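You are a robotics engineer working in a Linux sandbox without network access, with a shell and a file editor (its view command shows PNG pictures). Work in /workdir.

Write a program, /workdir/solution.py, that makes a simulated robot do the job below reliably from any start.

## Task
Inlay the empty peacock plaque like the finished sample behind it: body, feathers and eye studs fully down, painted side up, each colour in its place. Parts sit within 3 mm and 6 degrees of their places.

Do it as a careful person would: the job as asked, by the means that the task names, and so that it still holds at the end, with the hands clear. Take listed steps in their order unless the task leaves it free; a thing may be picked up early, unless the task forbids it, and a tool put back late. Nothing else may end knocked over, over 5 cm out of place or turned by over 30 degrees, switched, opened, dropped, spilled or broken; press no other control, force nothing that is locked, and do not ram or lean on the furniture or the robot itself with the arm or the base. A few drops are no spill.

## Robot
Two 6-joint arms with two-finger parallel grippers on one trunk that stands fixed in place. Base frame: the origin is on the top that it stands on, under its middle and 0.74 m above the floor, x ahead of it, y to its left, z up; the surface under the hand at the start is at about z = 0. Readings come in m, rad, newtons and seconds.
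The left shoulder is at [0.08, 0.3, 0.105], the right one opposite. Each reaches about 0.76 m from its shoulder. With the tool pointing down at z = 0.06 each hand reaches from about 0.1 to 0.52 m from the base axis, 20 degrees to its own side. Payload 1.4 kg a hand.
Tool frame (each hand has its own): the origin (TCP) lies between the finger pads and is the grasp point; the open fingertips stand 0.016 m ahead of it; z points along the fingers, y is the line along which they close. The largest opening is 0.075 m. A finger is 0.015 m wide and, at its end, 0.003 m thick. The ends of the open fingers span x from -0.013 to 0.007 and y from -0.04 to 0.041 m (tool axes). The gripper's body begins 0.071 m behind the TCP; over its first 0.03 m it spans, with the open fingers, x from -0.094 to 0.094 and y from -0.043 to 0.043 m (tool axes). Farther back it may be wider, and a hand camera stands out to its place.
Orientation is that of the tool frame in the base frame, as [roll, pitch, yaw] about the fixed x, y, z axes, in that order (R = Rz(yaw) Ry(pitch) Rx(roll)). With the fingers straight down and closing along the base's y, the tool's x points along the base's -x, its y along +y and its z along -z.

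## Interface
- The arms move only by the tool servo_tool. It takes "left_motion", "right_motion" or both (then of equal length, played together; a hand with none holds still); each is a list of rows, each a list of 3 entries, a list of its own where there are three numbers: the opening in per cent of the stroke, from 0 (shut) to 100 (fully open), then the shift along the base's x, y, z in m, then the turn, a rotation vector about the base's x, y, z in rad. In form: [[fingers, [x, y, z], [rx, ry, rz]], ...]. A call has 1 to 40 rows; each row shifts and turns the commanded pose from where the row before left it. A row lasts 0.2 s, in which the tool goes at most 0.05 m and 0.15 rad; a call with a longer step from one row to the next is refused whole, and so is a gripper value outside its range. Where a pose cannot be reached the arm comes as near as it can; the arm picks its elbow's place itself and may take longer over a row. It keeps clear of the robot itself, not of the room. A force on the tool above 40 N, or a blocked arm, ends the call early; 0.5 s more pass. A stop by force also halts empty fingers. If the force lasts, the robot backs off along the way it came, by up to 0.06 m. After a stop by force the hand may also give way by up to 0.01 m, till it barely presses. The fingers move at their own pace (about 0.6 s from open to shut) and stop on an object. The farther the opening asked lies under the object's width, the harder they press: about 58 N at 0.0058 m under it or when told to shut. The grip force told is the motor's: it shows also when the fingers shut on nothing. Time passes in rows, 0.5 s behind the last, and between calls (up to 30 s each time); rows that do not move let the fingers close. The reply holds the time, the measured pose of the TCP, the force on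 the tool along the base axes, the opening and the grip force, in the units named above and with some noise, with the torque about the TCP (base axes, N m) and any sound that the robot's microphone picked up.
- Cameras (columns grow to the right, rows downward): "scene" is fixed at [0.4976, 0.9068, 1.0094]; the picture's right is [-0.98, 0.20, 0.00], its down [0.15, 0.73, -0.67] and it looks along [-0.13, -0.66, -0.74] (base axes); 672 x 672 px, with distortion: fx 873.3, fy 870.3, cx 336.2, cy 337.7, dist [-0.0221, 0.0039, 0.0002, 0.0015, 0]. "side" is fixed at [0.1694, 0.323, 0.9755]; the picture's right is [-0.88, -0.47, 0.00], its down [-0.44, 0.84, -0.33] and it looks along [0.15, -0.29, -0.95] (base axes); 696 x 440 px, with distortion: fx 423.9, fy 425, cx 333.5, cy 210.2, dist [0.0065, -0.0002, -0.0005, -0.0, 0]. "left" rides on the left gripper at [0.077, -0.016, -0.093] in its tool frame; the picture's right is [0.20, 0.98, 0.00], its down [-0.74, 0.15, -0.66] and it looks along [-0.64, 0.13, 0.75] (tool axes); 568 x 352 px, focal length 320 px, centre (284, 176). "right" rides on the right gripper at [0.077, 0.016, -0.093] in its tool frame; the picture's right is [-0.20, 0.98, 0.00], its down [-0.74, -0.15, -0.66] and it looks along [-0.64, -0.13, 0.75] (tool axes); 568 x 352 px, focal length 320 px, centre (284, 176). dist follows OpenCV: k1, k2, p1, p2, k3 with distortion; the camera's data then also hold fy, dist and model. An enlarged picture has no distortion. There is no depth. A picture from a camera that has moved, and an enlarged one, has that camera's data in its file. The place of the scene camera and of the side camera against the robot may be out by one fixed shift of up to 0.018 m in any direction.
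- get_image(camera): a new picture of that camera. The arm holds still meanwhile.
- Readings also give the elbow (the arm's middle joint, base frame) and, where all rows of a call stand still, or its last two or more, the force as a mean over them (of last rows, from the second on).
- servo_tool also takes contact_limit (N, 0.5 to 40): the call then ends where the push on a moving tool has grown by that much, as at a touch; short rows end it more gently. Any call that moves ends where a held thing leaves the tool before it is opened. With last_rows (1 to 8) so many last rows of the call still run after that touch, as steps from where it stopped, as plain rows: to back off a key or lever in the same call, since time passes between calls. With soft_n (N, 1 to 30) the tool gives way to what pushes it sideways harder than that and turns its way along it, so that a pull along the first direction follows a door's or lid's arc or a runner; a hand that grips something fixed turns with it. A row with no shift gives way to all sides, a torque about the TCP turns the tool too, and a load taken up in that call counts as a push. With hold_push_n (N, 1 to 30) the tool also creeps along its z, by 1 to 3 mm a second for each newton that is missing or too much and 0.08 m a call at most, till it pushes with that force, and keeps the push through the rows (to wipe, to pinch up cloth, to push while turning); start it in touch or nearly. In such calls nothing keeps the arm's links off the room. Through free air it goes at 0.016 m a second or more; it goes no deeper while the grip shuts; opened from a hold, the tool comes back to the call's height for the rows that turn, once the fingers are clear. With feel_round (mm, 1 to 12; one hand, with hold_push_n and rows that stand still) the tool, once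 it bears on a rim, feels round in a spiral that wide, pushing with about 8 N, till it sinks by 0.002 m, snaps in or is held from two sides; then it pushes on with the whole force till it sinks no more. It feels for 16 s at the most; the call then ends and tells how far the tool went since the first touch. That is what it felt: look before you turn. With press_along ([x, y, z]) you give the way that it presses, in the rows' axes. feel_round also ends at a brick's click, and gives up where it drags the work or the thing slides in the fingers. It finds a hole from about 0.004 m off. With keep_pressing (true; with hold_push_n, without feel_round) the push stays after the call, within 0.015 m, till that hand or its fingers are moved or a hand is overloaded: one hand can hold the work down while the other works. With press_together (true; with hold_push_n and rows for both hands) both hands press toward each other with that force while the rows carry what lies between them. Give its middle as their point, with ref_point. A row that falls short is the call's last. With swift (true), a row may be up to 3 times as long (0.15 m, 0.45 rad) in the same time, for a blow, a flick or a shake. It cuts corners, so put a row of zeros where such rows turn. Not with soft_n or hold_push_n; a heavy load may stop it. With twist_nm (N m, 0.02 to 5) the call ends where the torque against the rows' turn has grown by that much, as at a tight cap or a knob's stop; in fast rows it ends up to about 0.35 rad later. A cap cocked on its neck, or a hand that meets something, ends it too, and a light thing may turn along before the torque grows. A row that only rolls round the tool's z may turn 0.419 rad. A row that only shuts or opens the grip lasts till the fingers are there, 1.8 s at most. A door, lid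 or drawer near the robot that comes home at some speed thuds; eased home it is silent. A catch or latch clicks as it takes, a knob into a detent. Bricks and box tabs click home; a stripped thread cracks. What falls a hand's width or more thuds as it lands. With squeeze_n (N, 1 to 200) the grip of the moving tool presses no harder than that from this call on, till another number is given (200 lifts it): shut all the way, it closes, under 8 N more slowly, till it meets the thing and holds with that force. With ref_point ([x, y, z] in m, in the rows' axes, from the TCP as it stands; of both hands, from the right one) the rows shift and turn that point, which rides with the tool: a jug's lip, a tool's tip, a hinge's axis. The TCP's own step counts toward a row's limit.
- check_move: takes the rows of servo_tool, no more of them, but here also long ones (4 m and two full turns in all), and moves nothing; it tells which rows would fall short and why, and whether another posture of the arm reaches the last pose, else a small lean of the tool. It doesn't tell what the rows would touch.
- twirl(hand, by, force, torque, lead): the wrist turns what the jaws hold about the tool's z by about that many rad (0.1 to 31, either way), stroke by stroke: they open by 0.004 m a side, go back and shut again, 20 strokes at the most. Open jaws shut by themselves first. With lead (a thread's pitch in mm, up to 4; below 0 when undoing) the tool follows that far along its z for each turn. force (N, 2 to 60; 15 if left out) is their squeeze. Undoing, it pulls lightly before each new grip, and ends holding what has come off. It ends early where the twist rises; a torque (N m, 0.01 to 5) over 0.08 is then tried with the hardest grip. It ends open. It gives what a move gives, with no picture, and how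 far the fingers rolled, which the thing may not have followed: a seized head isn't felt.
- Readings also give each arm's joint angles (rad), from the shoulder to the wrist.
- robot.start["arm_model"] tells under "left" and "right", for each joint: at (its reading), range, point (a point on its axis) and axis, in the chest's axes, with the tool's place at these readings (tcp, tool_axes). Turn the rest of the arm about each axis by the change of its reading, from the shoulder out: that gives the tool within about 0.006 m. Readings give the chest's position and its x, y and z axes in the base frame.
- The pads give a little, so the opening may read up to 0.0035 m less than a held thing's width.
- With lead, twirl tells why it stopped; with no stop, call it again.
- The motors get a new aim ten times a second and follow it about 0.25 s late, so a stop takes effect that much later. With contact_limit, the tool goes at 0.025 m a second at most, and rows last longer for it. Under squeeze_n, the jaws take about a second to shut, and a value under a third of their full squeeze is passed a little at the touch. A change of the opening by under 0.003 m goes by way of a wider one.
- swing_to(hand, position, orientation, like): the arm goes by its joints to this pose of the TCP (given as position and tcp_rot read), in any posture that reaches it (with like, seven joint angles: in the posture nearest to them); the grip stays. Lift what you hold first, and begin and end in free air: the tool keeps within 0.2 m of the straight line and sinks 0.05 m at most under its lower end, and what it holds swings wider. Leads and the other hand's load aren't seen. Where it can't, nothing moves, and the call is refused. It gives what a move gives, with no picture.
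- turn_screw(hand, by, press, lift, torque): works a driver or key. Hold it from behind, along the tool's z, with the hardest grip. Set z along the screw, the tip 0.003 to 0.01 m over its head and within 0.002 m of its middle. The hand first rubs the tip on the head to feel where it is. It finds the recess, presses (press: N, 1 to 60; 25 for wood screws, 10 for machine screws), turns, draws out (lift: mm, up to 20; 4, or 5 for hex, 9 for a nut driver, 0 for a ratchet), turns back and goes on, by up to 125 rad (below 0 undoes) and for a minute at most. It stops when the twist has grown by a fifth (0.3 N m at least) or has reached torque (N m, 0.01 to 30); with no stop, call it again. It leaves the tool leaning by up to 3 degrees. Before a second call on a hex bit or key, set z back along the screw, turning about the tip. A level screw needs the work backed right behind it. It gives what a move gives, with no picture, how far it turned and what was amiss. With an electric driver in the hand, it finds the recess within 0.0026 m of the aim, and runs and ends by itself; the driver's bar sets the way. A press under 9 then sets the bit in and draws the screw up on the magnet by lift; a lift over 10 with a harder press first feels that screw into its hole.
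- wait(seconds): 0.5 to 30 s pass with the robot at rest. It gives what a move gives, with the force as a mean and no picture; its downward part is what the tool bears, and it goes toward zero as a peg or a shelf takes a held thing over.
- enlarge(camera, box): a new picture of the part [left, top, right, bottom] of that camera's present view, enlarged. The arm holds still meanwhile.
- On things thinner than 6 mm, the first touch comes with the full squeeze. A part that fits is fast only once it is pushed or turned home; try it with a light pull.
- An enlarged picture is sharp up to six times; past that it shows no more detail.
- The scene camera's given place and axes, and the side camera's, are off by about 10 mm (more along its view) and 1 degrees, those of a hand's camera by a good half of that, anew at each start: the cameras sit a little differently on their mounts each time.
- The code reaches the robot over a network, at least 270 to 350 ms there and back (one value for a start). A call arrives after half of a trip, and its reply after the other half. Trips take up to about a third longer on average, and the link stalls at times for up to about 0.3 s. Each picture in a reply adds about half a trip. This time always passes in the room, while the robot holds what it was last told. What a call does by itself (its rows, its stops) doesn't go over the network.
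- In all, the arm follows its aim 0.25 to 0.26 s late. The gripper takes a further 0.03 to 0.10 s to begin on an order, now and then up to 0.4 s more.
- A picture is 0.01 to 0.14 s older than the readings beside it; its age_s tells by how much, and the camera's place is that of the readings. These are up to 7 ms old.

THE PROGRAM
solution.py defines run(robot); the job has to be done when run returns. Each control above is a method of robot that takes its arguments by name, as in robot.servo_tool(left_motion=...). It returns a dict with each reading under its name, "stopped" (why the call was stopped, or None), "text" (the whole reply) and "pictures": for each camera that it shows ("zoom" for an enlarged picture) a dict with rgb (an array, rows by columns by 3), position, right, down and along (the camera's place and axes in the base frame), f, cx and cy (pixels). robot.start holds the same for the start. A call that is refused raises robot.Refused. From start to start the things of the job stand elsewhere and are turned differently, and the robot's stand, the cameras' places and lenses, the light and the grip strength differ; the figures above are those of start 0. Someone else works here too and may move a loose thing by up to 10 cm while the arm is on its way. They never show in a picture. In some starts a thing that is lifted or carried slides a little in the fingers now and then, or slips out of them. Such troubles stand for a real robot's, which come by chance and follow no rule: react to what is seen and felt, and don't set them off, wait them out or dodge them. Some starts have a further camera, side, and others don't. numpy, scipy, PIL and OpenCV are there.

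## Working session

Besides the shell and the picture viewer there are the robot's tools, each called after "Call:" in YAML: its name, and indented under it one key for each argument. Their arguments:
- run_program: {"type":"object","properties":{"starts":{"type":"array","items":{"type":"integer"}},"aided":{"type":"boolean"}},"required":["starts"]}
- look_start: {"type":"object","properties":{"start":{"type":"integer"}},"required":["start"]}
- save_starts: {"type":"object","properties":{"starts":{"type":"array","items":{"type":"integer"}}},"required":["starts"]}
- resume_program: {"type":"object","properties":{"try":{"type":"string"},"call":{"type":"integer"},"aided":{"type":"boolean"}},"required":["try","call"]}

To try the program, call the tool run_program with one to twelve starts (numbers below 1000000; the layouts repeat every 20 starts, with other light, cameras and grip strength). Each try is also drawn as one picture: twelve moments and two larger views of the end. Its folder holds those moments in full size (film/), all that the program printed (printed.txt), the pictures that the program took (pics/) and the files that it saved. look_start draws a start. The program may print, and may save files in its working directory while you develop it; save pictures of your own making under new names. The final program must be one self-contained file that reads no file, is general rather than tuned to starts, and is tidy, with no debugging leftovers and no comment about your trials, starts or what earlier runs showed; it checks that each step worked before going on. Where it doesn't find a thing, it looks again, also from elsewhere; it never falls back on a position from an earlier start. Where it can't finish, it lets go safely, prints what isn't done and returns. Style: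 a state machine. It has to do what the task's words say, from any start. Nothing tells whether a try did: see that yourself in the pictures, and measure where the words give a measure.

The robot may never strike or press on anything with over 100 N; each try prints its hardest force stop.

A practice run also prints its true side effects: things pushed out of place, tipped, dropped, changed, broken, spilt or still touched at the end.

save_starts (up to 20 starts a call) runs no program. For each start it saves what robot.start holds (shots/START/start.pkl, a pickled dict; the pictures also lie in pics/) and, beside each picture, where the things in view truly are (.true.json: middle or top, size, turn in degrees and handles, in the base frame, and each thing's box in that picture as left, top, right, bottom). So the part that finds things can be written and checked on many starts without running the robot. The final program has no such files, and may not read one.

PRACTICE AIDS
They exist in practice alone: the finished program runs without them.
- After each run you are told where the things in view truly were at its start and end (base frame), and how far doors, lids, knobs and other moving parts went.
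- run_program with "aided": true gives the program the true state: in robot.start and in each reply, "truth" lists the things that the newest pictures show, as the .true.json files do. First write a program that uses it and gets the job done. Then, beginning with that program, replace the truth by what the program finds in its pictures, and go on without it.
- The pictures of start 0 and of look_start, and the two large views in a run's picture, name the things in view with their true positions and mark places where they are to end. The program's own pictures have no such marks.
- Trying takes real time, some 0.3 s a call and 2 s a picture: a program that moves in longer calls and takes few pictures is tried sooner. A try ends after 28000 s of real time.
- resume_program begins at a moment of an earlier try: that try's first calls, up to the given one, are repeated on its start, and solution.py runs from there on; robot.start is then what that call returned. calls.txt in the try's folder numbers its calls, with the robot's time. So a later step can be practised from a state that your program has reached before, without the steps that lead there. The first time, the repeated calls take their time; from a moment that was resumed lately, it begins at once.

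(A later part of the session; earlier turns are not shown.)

```bash
cd /workdir && ls && wc -l src/*.py && cat build.py && cat dev.py
```

```text
an4.py
an4b.py
an7.py
an8.py
ba1.pkl
ba1.py
base0.py
build.py
col1.py
core.py
dev.py
err1.py
err2.py
exp1.py
fing.pkl
fit1.pkl
fit1.py
fr1.py
geo1.py
kin0.py
mount1.py
off.py
part1.py
pics
runs
shots
sight.pkl
solution.py
src
start0
t1.py
t10.py
t11.py
t12.py
t2.py
t3.py
t4.py
t5.py
t6.py
t7.py
t8.py
t9.py
t9b.py
tools_m.py
vis0.py
viz
  250 src/a_geometry.py
   64 src/b_kinematics.py
  221 src/c_vision.py
  216 src/d_finding.py
  177 src/e_room.py
  113 src/f_arm.py
  264 src/g_planning.py
  447 src/h_job.py
 1752 total
import glob,sys
parts=sorted(glob.glob('/workdir/src/[a-y]_*.py'))
text=''.join(open(p).read() for p in parts)
open('/workdir/core.py','w').write(text)
if len(sys.argv)>1:
    open('/workdir/solution.py','w').write(text+('' if sys.argv[1]=='final' else open(sys.argv[1]).read()))


# ======================= development wrapper (not part of the final program) =======================
import os as _os, time as _time, pickle as _pickle, traceback as _tb, builtins as _bi
np.set_printoptions(precision=1, suppress=True, linewidth=200)
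_LOG = open("dev.txt", "w"); _T0 = _time.time(); _S = dict(n=0, t=0.0, view=None, items=[], k=0, job=None, state="")
_os.makedirs("ov", exist_ok=True)
def _log(*a): _bi.print(f"[{_S['n']:4d} {_S['t']:6.1f} {_time.time()-_T0:4.0f}]", *a, file=_LOG, flush=True)
def print(*a):
    _log("PRINT", *a)
    if not str(a[0]).startswith(("left to", "seated")): _bi.print(*a)
def _v6(T): v = vector_of(T); return np.r_[v[:3] * 1e3, v[3:] / DEG]
_NAMES = {id(BODY): "body", id(FEATHER): "feather", id(STUD): "stud", id(PLAQUE): "plaque"}
class _Robot:
    def __init__(s, r): s._r = r; s.start = r.start; s.Refused = r.Refused
    def __getattr__(s, name):
        def call(**k):
            o = getattr(s._r, name)(**k); _S["n"] += 1; _S["t"] = o.get("t", _S["t"])
            if name == "servo_tool":
                h = "left" if "left_motion" in k else "right"; rows = k[h + "_motion"]
                extra = {a: b for a, b in k.items() if "motion" not in a}
                odd = {a: b for a, b in o.items() if not a.startswith(("left_", "right_", "chest")) and a not in ("t", "text", "pictures", "stopped", "truth")}
                _log("  servo", h[0], len(rows), f"g{rows[0][0]:.0f}", np.sum([r[1] for r in rows], 0) * 1e3, np.sum([r[2] for r in rows], 0) / DEG, "->", np.array(o[h + "_position"]) * 1e3,
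                     "F", np.array(o[h + "_contact_force"]), f"gap {o[h + '_finger_gap']*1e3:.1f} {o[h + '_finger_force']:.0f}N", extra or "", o["stopped"] or "", odd or "")
            elif name == "check_move": _log("  check", o["text"][:160])
            if "truth" in o and o["truth"]: _S["truth"] = o["truth"]
            return o
        return call
def _flush():
    v = _S["view"]
    if v is None: return
    im = np.clip(v.rgb * min(2.2, 190 / max(60, np.percentile(v.rgb, 95))), 0, 255).astype("u1"); im = cv2.resize(im, None, fx=1.5, fy=1.5, interpolation=cv2.INTER_CUBIC)
    for shape, pose, good in _S["items"]:
        for u in (v.project(apply(pose, shape.edges(apply(inv(pose), v.eye))[0])) + .5) * 1.5 - .5:
            if 0 <= u[0] < im.shape[1] - 1 and 0 <= u[1] < im.shape[0] - 1: im[int(round(u[1])), int(round(u[0]))] = (255, 255, 255) if good else (255, 0, 0)
    cv2.putText(im, _S["tag"], (4, 16), 0, .55, (255, 255, 0), 1); cv2.imwrite(f"ov/{_S['vn']:04d}.jpg", im[..., ::-1], [1, 92]); _S["view"] = None
_look = Arm.look
def _look2(self, points=None):
    _flush(); v = _look(self, points); _S.update(view=v, items=[], vn=_S["n"], tag=f"{_S['n']} {_S['state']} {self.name}")
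    _log("  look", self.name[0], f"x{v.scale:.1f}", "q", np.round(v.reading / DEG))
    j = _S["job"]
    _pickle.dump(dict(rgb=v.rgb, focal=v.focal, middle=v.middle, reading=v.reading, gap=v.gap, side=self.side, offsets=self.offsets, mount=self.mount, white=self.white, robot=v.robot,
                      calibrated=self.calibrated, plaque=j.plaque, in_hand=j.in_hand, paint=j.part and j.part.paint, truth=_S.get("truth"),
                      parts=[(p.paint, p.pose, p.seat and p.seat.name, p is j.part) for p in j.room.parts]), open(f"ov/{_S['n']:04d}.pkl", "wb"))
    return v
Arm.look = _look2
_fit = fit_pose
def fit_pose(views, shape, paint, pose, *a, **k):
    f = _fit(views, shape, paint, pose, *a, **k); who = _tb.extract_stack(limit=2)[0].name
    if who != "detect_parts":
        if id(shape) in _NAMES: _S["items"].append((shape, f.pose, f.good))
        _log("    fit", who, paint, _v6(f.pose), "moved", _v6(inv(pose) @ f.pose), f"s{f.support:.2f} n{f.count}")
    return f
_detect = detect_parts
def detect_parts(view, paint, *a, **k):
    F = _detect(view, paint, *a, **k)
    for f in F: _S["items"].append((SHAPE_OF[paint], f.pose, True)); _log("    det", paint, _v6(f.pose), f"s{f.support:.2f} n{f.count}")
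    return F
_step = Job.step
def _step2(self, state):
    _S["job"] = self; _S["state"] = state.name; extra = ""
    if state.name == "APPROACH":
        t = self.transfer; extra = f"{self.seat.name} {self.part.paint} at {_v6(self.part.pose)} {t.kind} {t.arm.name} tilt {180-lean(t.grip)/DEG:.0f} cost {t.cost:.1f} goal {_v6(t.goal)}"
    if state.name == "READ_SAMPLE": extra = f"plaque {_v6(self.plaque)} " + " ".join(f"{a.offsets/DEG} {_v6(inv(a.told_mount)@a.mount)}" for a in self.arms)
    if state.name == "SURVEY": extra = " ".join(s.paint for s in self.seats)
    if state.name == "CHOOSE":
        extra = f"missing {dict(self.missing())} known {len(self.room.parts)}"
        m = np.uint8(self.room.clutter.known) * 100 + np.uint8(self.room.clutter.field > 0) * 100; m = cv2.cvtColor(cv2.resize(m, None, fx=3, fy=3, interpolation=0), cv2.COLOR_GRAY2BGR)
        for sh, po in self.screens() + self.room.robot: cv2.polylines(m, [np.int32((apply(po, at_height(sh.loops[0], 0))[:, :2] - Clutter.CORNER) / Clutter.CELL * 3)], True, (0, 0, 255))
        cv2.imwrite("ov/map.png", m)
    _log("STATE", state.name, extra)
    return _step(self, state)
Job.step = _step2
_run = run
def run(robot):
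    try: _run(_Robot(robot))
    except Exception: _log(_tb.format_exc()); _bi.print(_tb.format_exc()[-900:])
    _flush(); _log("END"); _bi.print("calls", _S["n"], "sim", _S["t"], "real", round(_time.time() - _T0))
```

```bash
cd /workdir && cat src/a_geometry.py src/b_kinematics.py
```

```text
"""Inlay the peacock plaque like the finished sample behind it.

The hand cameras do all the seeing. Known outlines are fitted to their pictures: first the
plaque and the fingers, which calibrates each arm, then the sample and the loose parts. Each
part is carried to its place (by way of the table where one grip cannot reach both ends),
lined up by sight, lowered, released and checked. `Job` at the end is the state machine.

Lengths are in metres, angles in radians, and poses are 4 x 4 matrices.
"""
import copy
import math
from collections import Counter
from dataclasses import dataclass, replace
from enum import Enum, auto
from functools import cached_property

import cv2
import numpy as np
from scipy.optimize import least_squares
from scipy.spatial.transform import Rotation

MM = 1e-3
DEG = math.pi / 180
inv = np.linalg.inv
norm = np.linalg.norm


# ---------------------------------------------------------------------------------- poses

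def shift(x=0.0, y=0.0, z=0.0):
    """Translation; arrays give a stack of poses."""
    x, y, z = np.broadcast_arrays(x, y, z)
    pose = np.tile(np.eye(4), x.shape + (1, 1))
    pose[..., :3, 3] = np.stack([x, y, z], -1)
    return pose


def turn(axis, angle):
    """Rotation about the axis "x", "y" or "z"; an array gives a stack of poses."""
    i, j = {"x": (1, 2), "y": (2, 0), "z": (0, 1)}[axis]
    pose = np.tile(np.eye(4), np.shape(angle) + (1, 1))
    pose[..., i, i] = pose[..., j, j] = np.cos(angle)
    pose[..., j, i] = np.sin(angle)
    pose[..., i, j] = -np.sin(angle)
    return pose


def pose_of(vector):
    """Pose from a translation followed by a rotation vector."""
    vector = np.asarray(vector, float)
    pose = shift(*np.moveaxis(vector[..., :3], -1, 0))
    pose[..., :3, :3] = Rotation.from_rotvec(vector[..., 3:]).as_matrix()
    return pose


def vector_of(pose):
    return np.concatenate([pose[..., :3, 3], Rotation.from_matrix(pose[..., :3, :3]).as_rotvec()], -1)


def apply(pose, points):
    return points @ np.swapaxes(pose[..., :3, :3], -1, -2) + (
        pose[..., None, :3, 3] if pose.ndim > 2 else pose[:3, 3])


def between(start, end, share):
    return start @ pose_of(np.multiply.outer(share, vector_of(inv(start) @ end)))


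def unit(vectors):
    return vectors / np.maximum(norm(vectors, axis=-1, keepdims=True), 1e-12)


def heading(pose):
    return math.atan2(pose[1, 0] - pose[0, 1], pose[0, 0] + pose[1, 1])


def lean(pose):
    """Angle between the pose's z axis and the vertical."""
    return np.arccos(np.clip(pose[..., 2, 2], -1, 1))


def ramp(value, zero, one):
    return np.clip((value - zero) / (one - zero), 0, 1)


def grid(*axes):
    return [a.ravel() for a in np.meshgrid(*axes, indexing="ij")]


# --------------------------------------------------------------------------------- shapes

def circle(radius, sides=24):
    angles = np.arange(sides) * 2 * math.pi / sides
    return radius * np.c_[np.cos(angles), np.sin(angles)]


def inset(loop, distance):
    """A counter-clockwise loop with every side moved inward."""
    along = unit(np.roll(loop, -1, 0) - loop)
    after = np.c_[-along[:, 1], along[:, 0]]
    before = np.roll(after, 1, 0)
    return loop + distance * (after + before) / (1 + (after * before).sum(1))[:, None]


def rectangle(x0, x1, y0, y1):
    return np.array([[x0, y0], [x1, y0], [x1, y1], [x0, y1]], float)


def signed_distance(mask):
    """Cells from the mask's border, negative inside it."""
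    return cv2.distanceTransform(1 - mask, cv2.DIST_L2, 5) - cv2.distanceTransform(mask, cv2.DIST_L2, 5)


def at_height(loop, z):
    return np.c_[loop, np.full(len(loop), z)]


class Solid:
    """Flat-faced shape skinned over stacks of rings, with its edges sampled for fitting.

    Rings run counter-clockwise about z (clockwise for holes) and are stacked upward. A stack
    of one ring is a painted outline, seen from above only.
    """

    def __init__(self, stacks, spacing):
        self.faces, edges = [], []
        for stack in map(np.array, stacks):
            following = np.roll(stack, -1, 1)
            up = np.tile([0.0, 0.0, 1.0], (1, stack.shape[1], 1))
            if len(stack) == 1:
                edges.append((stack, following, up, unit(np.cross(following - stack, up)), True))
                continue
            sides = unit(np.cross(following[1:] - stack[:-1], stack[1:] - following[:-1]))
            normals = np.concatenate([-up, sides, up])
            edges.append((stack, following, normals[:-1], normals[1:], False))
            edges.append((stack[:-1], stack[1:], np.roll(sides, 1, 1), sides, False))
            quads = np.stack([stack[:-1], following[:-1], following[1:], stack[1:]], 2)
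            self.faces.extend(quads.reshape(-1, 4, 3))
        samples = []
        for *columns, painted in edges:
            for start, end, first, second in zip(*(c.reshape(-1, 3) for c in columns)):
                count = max(1, round(norm(end - start) / spacing) - 1)
                for share in np.arange(1, count + 1) / (count + 1):
                    samples.append([*(start + share * (end - start)), *unit(end - start),
                                    *first, *second, painted])
        samples = np.array(samples)
        self.points, self.tangents, self.first, self.second = np.split(samples[:, :12], 4, 1)
        self.painted = samples[:, 12] > 0
        self.faces = np.array(self.faces)

    def edges(self, eye):
        """Edge samples facing the eye: points, tangents, outward ways, and which are outline."""
        sight = unit(eye - self.points)
        first, second = (sight * self.first).sum(1), (sight * self.second).sum(1)
        sharp = np.abs((self.first * self.second).sum(1)) < 0.3
        outline = np.where(self.painted, first > 0.1, first * second < 0)
        crease = ~self.painted & sharp & (np.minimum(first, second) > 0.1)
        outward = np.where(self.painted[:, None], self.second, self.first + self.second)
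        keep = (outline | crease) & ~self.hides(self.points, eye, -0.4 * MM)
        return self.points[keep], self.tangents[keep], outward[keep], outline[keep]

    def hides(self, points, eye, margin):
        return np.zeros(len(points), bool)


class Prism(Solid):
    """An outline with holes, standing on z = 0; its walls show from the height foot upward."""

    def __init__(self, loops, height, foot=0.0):
        self.loops, self.height = loops, height
        self.radius = norm(loops[0], axis=1).max() + 5 * MM
        super().__init__([[at_height(loop, foot), at_height(loop, height)] for loop in loops],
                         max(1.6 * MM, self.radius / 50))
        self.cell = max(0.25 * MM, self.radius / 400)
        solid = np.zeros((int(2 * self.radius / self.cell),) * 2, np.uint8)
        cv2.fillPoly(solid, [np.int32(np.round((loop + self.radius) / self.cell * 16)) for loop in loops],
                     1, shift=4)
        self.field = self.cell * signed_distance(solid)
        self.centre = np.array([*(loops[0].min(0) + loops[0].max(0)) / 2, height / 2])
        self.corners = np.vstack([at_height(loops[0], z) for z in (0, height)])

    def outside(self, points):
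        """Distance of points from the outline in plan, negative within it."""
        places = (points[..., :2] + self.radius) / self.cell
        within = np.clip(places, 0, len(self.field) - 1)
        cells = np.int32(within + 0.5)
        return self.field[cells[..., 1], cells[..., 0]] + self.cell * norm(places - within, axis=-1)

    def distance(self, points):
        beside = self.outside(points)
        beyond = np.abs(points[..., 2] - self.height / 2) - self.height / 2
        return np.where(np.minimum(beside, beyond) > 0, np.hypot(beside, beyond), np.maximum(beside, beyond))

    def hides(self, points, eye, margin):
        """Which points the prism, grown by the margin, screens from the eye."""
        way = unit(eye - points)
        rise = np.where(np.abs(way[:, 2]) < 1e-6, 1e-6, way[:, 2])
        low, high = (-margin - points[:, 2]) / rise, (self.height + margin - points[:, 2]) / rise
        nearest = ((self.centre - points) * way).sum(1)
        enter = np.maximum(np.minimum(low, high), np.maximum(nearest - self.radius - self.height, 0))
        leave = np.minimum(np.maximum(low, high), nearest + self.radius + self.height)
        steps = enter[:, None] + (leave - enter)[:, None] * np.linspace(0, 1, 16)
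        inside = self.outside(points[:, None] + steps[..., None] * way[:, None]) < margin
        return (leave > enter) & inside.any(1)


PLAY = 1.15 * MM           # between a part and its pocket
POCKET_DEPTH = 8 * MM
PLAQUE_TOP = 28 * MM       # above the table
EYE_RADIUS = 113.2 * MM    # from the middle of the fan to a feather's hole

# The plaque's frame lies in its top face at the middle of the fan, with x toward the fan's crown.
_HALF_POCKET = np.array([[56.08, -6.83], [105.07, -20.6], [117.46, -21.6], [131.87, -16.94],
                         [142.2, -7.63], [145.46, 0]]) * MM - [EYE_RADIUS, 0]
FEATHER_POCKET = np.vstack([_HALF_POCKET, (_HALF_POCKET * [1, -1])[-2::-1]])
BODY_POCKET = np.array([[54.8, 24.07], [48.33, 7.07], [31.4, 7.07], [9.34, 23.1], [-9.4, 23.1],
                        [-24.16, 12.57], [-24.16, -12.57], [-9.4, -23.1], [9.34, -23.1], [29.37, -9.08],
                        [57.4, -9.08], [67.13, -2.56], [67.13, 8.33]]) * MM
FEATHER_SEATS = turn("z", np.array([80, 48, 16, -16, -48, -80]) * DEG) @ shift(EYE_RADIUS, 0, -POCKET_DEPTH)
BODY_SEAT = shift(-28 * MM, 0, -POCKET_DEPTH)
_FAN = 156.86 * MM * turn("z", np.arange(-84, 85, 12) * DEG)[:, :2, 0]
PLAQUE_LOOPS = [at_height(np.vstack([_FAN, [[-62.72 * MM, 0.156], [-62.72 * MM, -0.156]]]), 0)] + [
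    apply(seat, at_height(pocket[::-1], POCKET_DEPTH))
    for seat, pocket in [(BODY_SEAT, BODY_POCKET)] + [(s, FEATHER_POCKET) for s in FEATHER_SEATS]]
PLAQUE_MIDDLE = np.array([0.047, 0, 0])
SAMPLE_STANCE = shift(0, 0, 0.074) @ turn("y", -62 * DEG)

PLAQUE = Solid([[loop] for loop in PLAQUE_LOOPS], 2.5 * MM)
PLAQUE_FACE = Prism([loop[:, :2] for loop in PLAQUE_LOOPS], POCKET_DEPTH)
BODY = Prism([inset(BODY_POCKET, PLAY)], 20 * MM, 0.8 * MM)
FEATHER = Prism([inset(FEATHER_POCKET, PLAY), circle(11.1 * MM)[::-1]], 20 * MM, 0.8 * MM)
STUD = Prism([circle(10 * MM)], 32 * MM, 0.4 * MM)

# Points on the plain paint of a part's top, and the ways in which a part can lie on the table.
TOP_SPOTS = {FEATHER: at_height(circle(15 * MM, 12) + [3 * MM, 0], FEATHER.height + 0.5 * MM),
             STUD: at_height(circle(7.5 * MM, 12), STUD.height + 0.5 * MM)}
_HEADINGS = turn("z", np.arange(0, 360, 15) * DEG)
RESTS = {BODY: _HEADINGS, FEATHER: _HEADINGS,
         STUD: np.concatenate([_HEADINGS[:1], _HEADINGS[:12] @ shift(0, 0, 10 * MM) @ turn("y", 90 * DEG)])}

# Sections of a finger in the tool frame: z, least and greatest x, inner and outer face.
FINGER = np.array([[-64.4, -94, 7, 4, 27], [-53.3, -65.3, 6.9, 3.1, 24.2], [-12.4, -28.2, 6.8, 0.5, 7.1],
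                   [1.5, -16.6, 6.5, 0, 4.9], [15.6, -4.4, 6.2, 0, 2.6]]) * MM


def finger_rings(gap):
    """Ring stacks of both fingers at the given opening."""
    rings = np.array([[[x0, y0, z], [x1, y0, z], [x1, y1, z], [x0, y1, z]] for z, x0, x1, y0, y1 in FINGER])
    rings[..., 1] += gap / 2
    return [rings, rings[:, ::-1] * [1, -1, 1]]


# ----------------------------------------------------------------------------- kinematics

STROKE = 75 * MM
JOINT_LOW = np.array([-2.58, -1.53, -1.08, -3.1, -1.53, -2.05])
JOINT_HIGH = np.array([2.58, 2.05, 1.48, -0.035, 1.53, 2.05])
UPPER_ARM, FOREARM, WRIST_DROP = 0.264, (0.245, 0.06), 0.074
WRIST_TO_TCP = shift(0.044, 0, 0.1663)
POINTING_DOWN = turn("y", math.pi)


class Kinematics:
    """One arm's chain and hand camera, with the calibration that corrects their readings.

    Joints are counted from the posture with the upper arm upright and the tool pointing down.
    """

    def __init__(self, side):
        self.side = side
        self.foot = np.array([0.06, 0.3 * side, 0.105])
        self.told_mount = np.array([[0.2030 * side, -0.7386, -0.6428, 0.0774],
                                    [0.9792, 0.1531 * side, 0.1333 * side, -0.016 * side],
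                                    [0.0, -0.6565, 0.7543, -0.0931], [0, 0, 0, 1]])
        self.told_mount = pose_of(vector_of(self.told_mount))
        self.offsets = np.zeros(6)
        self.mount = self.told_mount

    def links(self, joints):
        """Frames of the shoulder, the elbow, the wrist's two bends and the tool."""
        q = np.moveaxis(np.asarray(joints, float), -1, 0)
        shoulder = shift(*self.foot) @ turn("z", q[0]) @ shift(0.02) @ turn("y", q[1])
        elbow = shoulder @ shift(0, 0, UPPER_ARM) @ turn("y", q[2])
        pitch = elbow @ shift(FOREARM[0], 0, FOREARM[1]) @ turn("y", q[3])
        swing = pitch @ shift(0, 0, -WRIST_DROP) @ turn("x", q[4])
        return shoulder, elbow, pitch, swing, swing @ turn("z", q[5]) @ POINTING_DOWN @ WRIST_TO_TCP

    def tool(self, joints):
        return self.links(joints)[-1]

    def joints(self, tool):
        """Elbow-up joint angles for tool poses; NaN where the arm is too short."""
        wrist = tool @ inv(WRIST_TO_TCP)
        x, y, z = np.moveaxis(wrist[..., :3, 3] - self.foot, -1, 0)
        bearing = np.arctan2(y, x)
        local = turn("z", -bearing) @ wrist
        swing = np.arcsin(np.clip(local[..., 1, 2], -1, 1))
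        pitch = np.arctan2(-local[..., 0, 2], -local[..., 2, 2])
        out = np.hypot(x, y) - 0.02 + WRIST_DROP * np.sin(pitch)
        up = z + WRIST_DROP * np.cos(pitch)
        forearm = math.hypot(*FOREARM)
        cosine = (out ** 2 + up ** 2 - UPPER_ARM ** 2 - forearm ** 2) / (2 * UPPER_ARM * forearm)
        bend = np.arccos(np.where(np.abs(cosine) <= 1, cosine, np.nan))
        shoulder = np.arctan2(out, up) - np.arctan2(forearm * np.sin(bend), UPPER_ARM + forearm * np.cos(bend))
        elbow = bend - math.atan2(*FOREARM)
        rest = turn("x", -swing) @ turn("y", -pitch) @ local @ POINTING_DOWN
        roll = np.arctan2(rest[..., 1, 0], rest[..., 0, 0])
        return np.stack([bearing, shoulder, elbow, pitch - shoulder - elbow, swing, roll], -1)

    def slack(self, joints):
        """Least distance of any joint from its stop, by truth or by reading; negative if beyond."""
        both = np.stack([joints, joints - self.offsets])
        room = np.minimum(both - JOINT_LOW, JOINT_HIGH - both).min(0).min(-1)
        return np.nan_to_num(room, nan=-1.0)
```

```bash
cd /workdir && cat src/c_vision.py
```

```text
# --------------------------------------------------------------------------------- vision

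# Hue range in degrees, saturation range and least brightness of each paint, after white balance.
PAINTS = {
    "green": (112, 158, 0.33, 1.1, 0.04), "teal": (160, 193, 0.48, 1.1, 0.04),
    "blue": (214, 242, 0.50, 1.1, 0.04), "purple": (250, 318, 0.28, 1.1, 0.04),
    "pink": (322, 357, 0.36, 0.78, 0.08), "orange": (12, 31, 0.68, 1.1, 0.08),
    "yellow": (35, 58, 0.62, 1.1, 0.08), "cream": (29, 62, 0.14, 0.46, 0.33),
    "table": (178, 222, 0.06, 0.46, 0.08), "dark": (-60, 420, -0.1, 1.1, -0.1),
}
FEATHER_PAINTS = ("green", "teal", "purple")
STUD_PAINTS = ("pink", "orange", "yellow")
SHAPE_OF = {"blue": BODY, **dict.fromkeys(FEATHER_PAINTS, FEATHER), **dict.fromkeys(STUD_PAINTS, STUD)}
CREAM = np.array([1.0, 0.9, 0.73])
GAMMA = 2.2
PICTURE, FOCAL = np.array([568, 352]), 320.0     # of a hand camera, in pixels


def sample(image, pixels, beyond=0.0):
    """Interpolated values of an image at pixel positions."""
    count = pixels.size // 2
    table = np.zeros((count // 256 + 1, 256, 2), np.float32)
    table.reshape(-1, 2)[:count] = pixels.reshape(-1, 2)
    values = cv2.remap(image, table, None, cv2.INTER_LINEAR, borderValue=(beyond,) * 3)
    return values.reshape((-1,) + image.shape[2:])[:count].reshape(pixels.shape[:-1] + image.shape[2:])


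class View:
    """A hand camera's picture, placed by the arm's present calibration."""

    def __init__(self, arm, picture, gap):
        self.arm, self.gap = arm, gap
        self.rgb = np.asarray(picture["rgb"])
        self.size = np.array(self.rgb.shape[1::-1])
        self.focal = picture["f"]
        self.middle = np.array([picture["cx"], picture["cy"]]) - 0.5
        told = shift(*picture["position"])
        told[:3, :3] = np.c_[picture["right"], picture["down"], picture["along"]]
        self.reading = arm.joints(pose_of(vector_of(told)) @ inv(arm.told_mount))
        self.scale = self.focal / FOCAL
        self.robot = np.zeros((0, 4))
        self.refresh()

    def refresh(self):
        """Take up a changed calibration."""
        self.tool = self.arm.tool(self.reading + self.arm.offsets)
        self.place(self.tool @ self.arm.mount)
        self.paints = {}
        for name in ("hsv", "light", "blocked"):
            self.__dict__.pop(name, None)

    def place(self, pose):
        self.pose, self.from_base, self.eye = pose, inv(pose), pose[:3, 3]

    def project(self, points):
        local = apply(self.from_base, points)
        pixels = local[..., :2] / np.maximum(local[..., 2:], 5 * MM) * self.focal + self.middle
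        return np.clip(pixels, -8000, 8000)

    def relative(self, fit):
        return replace(fit, pose=self.from_base @ fit.pose)

    def point_at(self, pixel, z):
        """Where the ray through a pixel meets the level z, or None."""
        ray = self.pose[:3, :3] @ [*(pixel - self.middle) / self.focal, 1]
        return self.eye + ray * (z - self.eye[2]) / ray[2] if ray[2] < -0.15 else None

    @cached_property
    def light(self):
        return cv2.GaussianBlur(np.float32(self.rgb / 255) ** GAMMA, (0, 0), 0.8)

    @cached_property
    def hsv(self):
        balanced = self.rgb * np.float32(self.arm.white / 255)
        return cv2.cvtColor(cv2.GaussianBlur(balanced, (0, 0), 0.8), cv2.COLOR_RGB2HSV)

    def paint(self, name):
        """How surely each pixel shows the paint, from 0 to 1."""
        if name not in self.paints:
            hue, saturation, value = np.moveaxis(self.hsv, -1, 0)
            first, last, pale, deep, dim = PAINTS[name]
            off = np.abs((hue - (first + last) / 2 + 180) % 360 - 180) - (last - first) / 2
            sure = (ramp(off, 3, -3) * ramp(saturation, pale - 0.05, pale + 0.05)
                    * ramp(saturation, deep + 0.05, deep - 0.05) * ramp(value, dim - 0.02, dim + 0.02))
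            self.paints[name] = np.float32(sure * ramp(value, 0.42, 0.32) if name == "dark" else sure)
        return self.paints[name]

    @cached_property
    def blocked(self):
        """1 where the fingers or the arms may be in the way."""
        mask = np.zeros(self.rgb.shape[:2], np.float32)
        for rings in finger_rings(self.gap):
            pixels = np.int32(self.project(apply(self.tool, rings)))
            for pair in zip(pixels, pixels[1:]):
                cv2.fillConvexPoly(mask, cv2.convexHull(np.vstack(pair)), 1)
        for ball in self.robot:
            depth = apply(self.from_base, ball[:3])[2]
            if depth > ball[3]:
                radius = 1.2 * self.focal * ball[3] / depth
                cv2.circle(mask, tuple(map(int, self.project(ball[:3]))), int(radius), 1, -1)
        width = 2 * int(self.scale * (3 if self.arm.calibrated else 24)) + 1
        return cv2.dilate(mask, cv2.getStructuringElement(cv2.MORPH_ELLIPSE, (width, width)))

    def sees(self, points):
        return sample(self.blocked, self.project(points), 1.0) < 0.5

    def silhouette(self, shape, pose, border):
        """A prism's silhouette as a small mask, and the pixel at which the mask begins."""
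        pixels = np.clip(self.project(apply(pose, shape.corners)), -self.size, 2 * self.size)
        corner = np.floor(pixels.min(0)) - border
        mask = np.zeros(np.int32(pixels.max(0) - corner + border + 1)[::-1], np.uint8)
        fine = lambda points: np.int32((self.project(apply(pose, points)) - corner) * 16)
        for z in (0, shape.height):
            cv2.fillPoly(mask, [fine(at_height(loop, z)) for loop in shape.loops], 1, shift=4)
        for face in fine(shape.faces):
            cv2.fillConvexPoly(mask, face, 1, shift=4)
        return mask, corner


def hidden(view, points, others, margin):
    """Which points the other shapes, given with their poses, screen from the camera."""
    screened = np.zeros(len(points), bool)
    for shape, pose in others:
        screened |= shape.hides(apply(inv(pose), points), apply(inv(pose), view.eye), margin)
    return screened


def unhidden(view, points, others, margin):
    return points[~hidden(view, points, others, margin)]


@dataclass
class Fit:
    """A fitted pose, its covariance in its own axes, and how well the edges bear it out."""

    pose: np.ndarray
    covariance: np.ndarray
    support: float
    count: int

    @property
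    def good(self):
        return self.support > 0.55 and self.count >= 25


def find_edges(view, shape, paint, pose, others, reach):
    """Search across the shape's visible edges, reach pixels either way, for their places in the view.

    A wide search goes by the paint's border, a narrow one by the sharpest change of colour.
    Returns the model points, the pixels found, the normals and which searches succeeded.
    """
    points, tangents, outward, outline = shape.edges(apply(inv(pose), view.eye))
    world = apply(pose, points)
    keep = view.sees(world) & (outline | (reach <= 4))
    keep[keep] = ~hidden(view, world[keep], others, 1.2 * MM)
    points, world, outline = points[keep], world[keep], outline[keep]
    if not len(points):
        return points, np.zeros((0, 2)), np.zeros((0, 2)), np.zeros(0, bool)
    pixels = view.project(world)
    along = unit(view.project(apply(pose, points + 0.1 * MM * tangents[keep])) - pixels)
    normals = np.c_[along[:, 1], -along[:, 0]]
    normals *= np.where(((view.project(apply(pose, points + 0.1 * MM * outward[keep])) - pixels)
                         * normals).sum(1) < 0, -1, 1)[:, None]
    step, band = (reach / 12, 4) if reach > 4 else (0.5, 5)
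    offsets = np.arange(-round(reach / step) - band, round(reach / step) + band + 1) * step
    lines = pixels[:, None] + offsets[:, None] * normals[:, None]
    total = np.cumsum(sample(view.paint(paint), lines), 1)
    inner = (total[:, band:-band] - total[:, :-2 * band]) / band
    if reach > 4:
        strength, least = inner - (total[:, 2 * band:] - total[:, band:-band]) / band, 0.35
    else:
        light = sum(sample(view.light, lines + k * along[:, None]) for k in (-1.5, 0, 1.5)) / 3
        change = light[:, band + 1:-band + 1] - light[:, band - 1:-band - 1]
        change /= GAMMA * (light.mean(1, keepdims=True) + 0.002) ** (1 - 1 / GAMMA)
        strength, least = norm(change, axis=-1), 0.012
    offsets = offsets[band:-band]
    favour = np.exp(-0.5 * (offsets / reach) ** 2) * (1 if reach > 4 else 0.3 + inner)
    best = np.clip((strength * favour).argmax(1), 1, len(offsets) - 2)
    rows = np.arange(len(best))
    before, peak, after = (strength[rows, best + k] for k in (-1, 0, 1))
    nudge = np.clip(0.5 * (before - after) / np.minimum(before - 2 * peak + after, -1e-6), -1, 1)
    found = pixels + (offsets[best] + step * (nudge + 0.5 * (reach > 4)))[:, None] * normals
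    valid = (peak > least) & (sample(view.blocked, found, 1.0) < 0.5)
    if reach <= 4:
        valid &= np.maximum(inner[rows, best], inner[rows, np.maximum(best - 3, 0)]) > 0.2
    return points, found, normals, valid


def fit_pose(views, shape, paint, pose, spread, others=(), reach=20):
    """Fit a shape's pose to its edges in the views.

    spread is the uncertainty of the given pose along and about its own axes, others are the
    shapes and poses that may hide it, and reach is how many plain pixels it may be off.
    """
    start, prior = pose, np.diag(np.asarray(spread, float) ** -2)
    widest = reach * max(view.scale for view in views)
    reaches = [r for r in widest * 0.72 ** np.arange(12) if r > 4.5] + [4, 4, 3, 2.5]
    for reach in reaches:
        edges = [find_edges(view, shape, paint, pose, others, reach) for view in views]
        for _ in range(3):
            information, misses = prior.copy(), []
            pull = prior @ vector_of(inv(start) @ pose)
            for view, (points, found, normals, valid) in zip(views, edges):
                points, found, normals = points[valid], found[valid], normals[valid]
                to_camera = view.from_base @ pose
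                local = apply(to_camera, points)
                depth = np.maximum(local[:, 2:], 5 * MM)
                miss = ((local[:, :2] / depth * view.focal + view.middle - found) * normals).sum(1)
                slope = np.c_[normals, -(normals * local[:, :2] / depth).sum(1)] * view.focal / depth
                slope = slope @ to_camera[:3, :3]
                jacobian = np.c_[slope, np.cross(points, slope)]
                width = 0.25 * reach
                weight = 1 / (1 + (miss / width) ** 2) / (2 * width) ** 2
                information += jacobian.T @ (jacobian * weight[:, None])
                pull += jacobian.T @ (weight * miss)
                misses.append(miss)
            pose = pose @ pose_of(-np.linalg.solve(information, pull))
    count = int((np.abs(np.concatenate(misses)) < 1.3).sum())
    return Fit(pose, inv(information), count / max(1, sum(len(e[0]) for e in edges)), count)
```

```bash
cd /workdir && cat src/d_finding.py
```

```text
# -------------------------------------------------------------------------------- finding

def plan_view(view, values, frame, half, cell):
    """A picture's values laid out on a square of the frame's xy plane, with 0 where it is unseen."""
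    ticks = np.arange(-round(half / cell), round(half / cell) + 1) * cell
    x, y = np.meshgrid(ticks, ticks)
    pixels = view.project(apply(frame, np.stack([x, y, 0 * x], -1)))
    return sample(values * (1 - view.blocked), pixels)


def match_outline(plan, loops, cell, rim, headings):
    """The pose in a plan at which the filled loops best cover its positive cells, and the score."""
    half = round((max(norm(loop[:, :2], axis=1).max() for loop in loops) + rim) / cell)
    plan = cv2.copyMakeBorder(plan, half, half, half, half, cv2.BORDER_CONSTANT, value=0)
    brush = cv2.getStructuringElement(cv2.MORPH_ELLIPSE, (2 * round(rim / cell) + 1,) * 2)
    best = -np.inf, None
    for angle in headings:
        filled = np.zeros((2 * half + 1,) * 2, np.float32)
        turned = [loop[:, :2] @ turn("z", angle)[:2, :2].T / cell + half for loop in loops]
        cv2.fillPoly(filled, [np.int32(np.round(loop * 16)) for loop in turned], 1, shift=4)
        template = 2 * filled - cv2.dilate(filled, brush)
        scores = cv2.matchTemplate(plan, template, cv2.TM_CCORR) / np.abs(template).sum()
        _, score, _, place = cv2.minMaxLoc(scores)
        if score > best[0]:
            best = score, shift(*(np.array(place) - len(scores) // 2) * cell) @ turn("z", angle)
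    return best


def find_plaque(view, guess, within):
    """Fit the plaque, which may lie that far from the guess, to a picture of a roughly known camera."""
    plan = plan_view(view, 2 * view.paint("cream") - 1, guess, 0.17 + within, 3 * MM)
    _, pose = match_outline(plan, PLAQUE_LOOPS, 3 * MM, 15 * MM, np.arange(-15, 16, 3) * DEG)
    return fit_pose([view], PLAQUE, "cream", guess @ pose, [0.02] * 3 + [4 * DEG] * 3, reach=20)


def is_plaque(fit):
    return fit.good and fit.count > 180 and lean(fit.pose) < 12 * DEG and abs(fit.pose[2, 3] - PLAQUE_TOP) < 0.045


def fit_fingers(views):
    """The tool's pose in the camera's frame, from pictures taken at one opening.

    The dark fingers stand still while the background changes, so they stand out in the
    brightest value of each pixel.
    """
    view = copy.copy(views[0])
    view.rgb = np.max([other.rgb for other in views], 0)
    view.refresh()
    view.blocked = np.zeros(view.rgb.shape[:2], np.float32)
    view.blocked[-60:] = 1
    fingers = Solid([rings[1:] for rings in finger_rings(view.gap)], 1.2 * MM)
    fit = fit_pose([view], fingers, "dark", view.tool, [4 * MM] * 3 + [1 * DEG] * 3, reach=10)
    return view.relative(fit)


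def whitening(covariance, shift_noise, turn_noise):
    """Matrix that scales a pose error to units of its uncertainty."""
    floor = np.diag([shift_noise ** 2] * 3 + [turn_noise ** 2] * 3)
    return inv(np.linalg.cholesky(covariance + floor))


def calibrate(arms, sightings, fingers, plaque):
    """Solve for the arms' joint offsets and camera mounts, and for the level plaque's pose.

    sightings holds (view, fit of the plaque in the camera's frame), and fingers maps an arm to
    the fit of its tool in the camera's frame. Returns the plaque and each sighting's error.
    """
    spread = np.array([2, 0.7, 1, 3, 3, 2]) * DEG, np.array([6 * MM] * 3 + [0.6 * DEG] * 3)
    spread = np.tile(np.concatenate(spread), len(arms))
    scales = [whitening(fit.covariance, 0.6 * MM, 0.15 * DEG) for _, fit in sightings]

    def adopt(values):
        for arm, own in zip(arms, values[3:].reshape(-1, 12)):
            arm.offsets, arm.mount = own[:6], arm.told_mount @ pose_of(own[6:])
        return plaque @ shift(*values[:2]) @ turn("z", values[2])

    def errors(values):
        place = adopt(values)
        seen = [scale @ vector_of(inv(view.arm.tool(view.reading + view.arm.offsets) @ view.arm.mount @ fit.pose) @ place)
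                for (view, fit), scale in zip(sightings, scales)]
        held = [whitening(fit.covariance, 0.4 * MM, 0.3 * DEG) @ vector_of(inv(arm.mount @ fit.pose))
                for arm, fit in fingers.items()]
        return np.concatenate(seen + held + [values[3:] / spread])

    result = least_squares(errors, np.zeros(3 + len(spread)), loss="soft_l1", f_scale=2, x_scale=0.01)
    misses = errors(result.x)[:6 * len(sightings)].reshape(-1, 6)
    return adopt(result.x), norm(misses, axis=1)


def inlay_of(plaque):
    """Shapes and poses of all parts of a finished plaque."""
    seats = plaque @ FEATHER_SEATS
    return [(BODY, plaque @ BODY_SEAT)] + [(shape, seat) for shape in (FEATHER, STUD) for seat in seats]


def find_sample(view, plaque):
    """Fit the finished plaque that leans on its stand behind the empty one."""
    guesses = []
    for behind, swivel in zip(*grid(np.arange(0.2, 0.36, 0.025), np.array([-12, 0, 12]) * DEG)):
        frame = plaque @ shift(behind, 0.04) @ turn("z", swivel) @ SAMPLE_STANCE
        plan = plan_view(view, 2 * view.paint("cream") - 1, frame, 0.3, 4 * MM)
        score, pose = match_outline(plan, PLAQUE_LOOPS, 4 * MM, 12 * MM, [0.0])
        guesses.append((score, frame @ pose))
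    guesses.sort(key=lambda guess: -guess[0])
    fits = [fit_pose([view], PLAQUE, "cream", pose, [0.02] * 3 + [8 * DEG] * 3, inlay_of(pose), 14)
            for _, pose in guesses[:3]]
    return max(fits, key=lambda fit: fit.count)


def paint_share(view, paint, points):
    """How much of the points that the view sees shows the paint, and how many those are."""
    seen = view.sees(points)
    return float(sample(view.paint(paint), view.project(points))[seen].sum() / max(1, seen.sum())), int(seen.sum())


def read_sample(view, pose):
    """Votes for the paint of the feather and of the stud in each of the sample's seats."""
    inlay = inlay_of(pose)
    votes = np.zeros((2, len(FEATHER_SEATS), 3))
    for kind, (shape, paints) in enumerate([(FEATHER, FEATHER_PAINTS), (STUD, STUD_PAINTS)]):
        for index, seat in enumerate(pose @ FEATHER_SEATS):
            points = unhidden(view, apply(seat, TOP_SPOTS[shape]), [(s, p) for s, p in inlay if s is STUD], 0)
            for choice, paint in enumerate(paints):
                share, count = paint_share(view, paint, points)
                votes[kind, index, choice] = share * count / len(TOP_SPOTS[shape])
    return votes


def guess_poses(view, shape, paint, pixel, rests):
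    """The resting poses whose silhouettes best match the paint around a pixel, best first."""
    evidence = (2 * view.paint(paint) - 1) * (1 - view.blocked)
    brush = np.ones((2 * int(2 * view.scale) + 3,) * 2, np.uint8)
    guesses = []
    for rest in rests:
        middle = apply(rest, shape.centre)
        place = view.point_at(pixel, middle[2])
        if place is None:
            continue
        mask, corner = view.silhouette(shape, shift(*(place - middle)) @ rest, len(brush))
        template = np.float32(2.0 * mask - cv2.dilate(mask, brush))
        slack = max(4, min(mask.shape) // 3)
        x, y = np.meshgrid(*(np.arange(-slack, size + slack) for size in mask.shape[::-1]))
        scores = cv2.matchTemplate(sample(evidence, np.stack([x, y], -1) + corner), template, cv2.TM_CCORR)
        _, score, _, best = cv2.minMaxLoc(scores)
        place = view.point_at(pixel + np.array(best) - slack, middle[2])
        if place is not None:
            guesses.append((score / np.abs(template).sum(), shift(*(place - middle)) @ rest))
    return sorted(guesses, key=lambda guess: -guess[0])


def resting_spread(shape, pose, slide, spin):
    """Uncertainty, in its own axes, of a part that lies on something level."""
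    upright = np.abs(pose[2, :3]) > 0.7
    turns = np.where(upright, spin, 0.6 * DEG)
    if shape is STUD:
        turns[2] = 0.01 * DEG
    return np.concatenate([np.where(upright, 1.5 * MM, slide), turns])


def detect_parts(view, paint, others, level=0.0):
    """Fits of the parts of one paint that lie in view on the table, or on the given level."""
    shape = SHAPE_OF[paint]
    painted = np.uint8(view.paint(paint) * (1 - view.blocked) > 0.5)
    _, _, stats, centres = cv2.connectedComponentsWithStats(cv2.morphologyEx(painted, cv2.MORPH_CLOSE, np.ones((3, 3))))
    fits = []
    for area, pixel in zip(stats[1:, cv2.CC_STAT_AREA], centres[1:]):
        place = view.point_at(pixel, level + shape.height / 2)
        if place is None or area < 60 or not in_good_sight(view, place):
            continue
        size = area * (apply(view.from_base, place)[2] / view.focal) ** 2 / (2 * shape.radius * shape.height)
        around = [(other, pose) for other, pose in others
                  if other is not shape or norm(apply(pose, shape.centre) - place) > 0.6 * shape.radius + 0.01]
        if not 0.2 < size < 4 or hidden(view, place[None], around, 0)[0]:
            continue
        guesses = guess_poses(view, shape, paint, pixel, shift(0, 0, level) @ RESTS[shape])
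        poses = [pose for score, pose in guesses[:3] if score > max(0.3, guesses[0][0] - 0.1)]
        poses += [pose for _, pose in guesses[3:] if shape is STUD and lean(pose) < 0.1]
        tries = [fit_pose([view], shape, paint, pose, resting_spread(shape, pose, 6 * MM, 10 * DEG), around, 6)
                 for pose in poses]
        tries = [(agreement(view, shape, paint, fit.pose, around), fit) for fit in tries if fit.good]
        tries = [(share * fit.support + 0.3 * shows_eye(view, shape, fit.pose), fit) for share, fit in tries if share > 0.6]
        if tries:
            fits.append(max(tries, key=lambda pair: pair[0])[1])
    return fits


def shows_eye(view, shape, pose):
    """Whether the blue dot is seen on a stud's top."""
    return shape is STUD and paint_share(view, "blue", apply(pose, at_height(circle(1.2 * MM, 4), STUD.height)))[0] > 0.3


def is_gone(view, part, others):
    """Whether the view shows the part's place well, and none of its paint there."""
    points = part.middle + np.array(grid(*[[-0.012, 0, 0.012]] * 2, [0, part.shape.height / 2])).T
    share, count = paint_share(view, part.paint, unhidden(view, points, others, 2 * MM))
    return in_good_sight(view, part.middle) and count == len(points) and share < 0.06


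def agreement(view, shape, paint, pose, others=()):
    """Share of the silhouette that shows the paint, less the share of its surroundings that does."""
    width = 2 * int(2 * view.scale) + 3
    mask, corner = view.silhouette(shape, pose, width)
    shares = []
    for zone in (mask, cv2.dilate(mask, np.ones((width, width))) - cv2.dilate(mask, np.ones((3, 3)))):
        pixels = np.argwhere(zone)[::3, ::-1] + corner
        rays = unit(np.c_[(pixels - view.middle) / view.focal, np.ones(len(pixels))])
        points = apply(view.pose, rays * norm(apply(pose, shape.centre) - view.eye))
        shares.append(paint_share(view, paint, unhidden(view, points, others, 1 * MM))[0])
    return shares[0] - shares[1]


def in_good_sight(view, place):
    distance = norm(view.eye - place)
    return 0 < place[0] < 0.72 and abs(place[1]) < 0.62 and distance < min(0.5, (view.eye[2] - place[2]) / 0.3)
```

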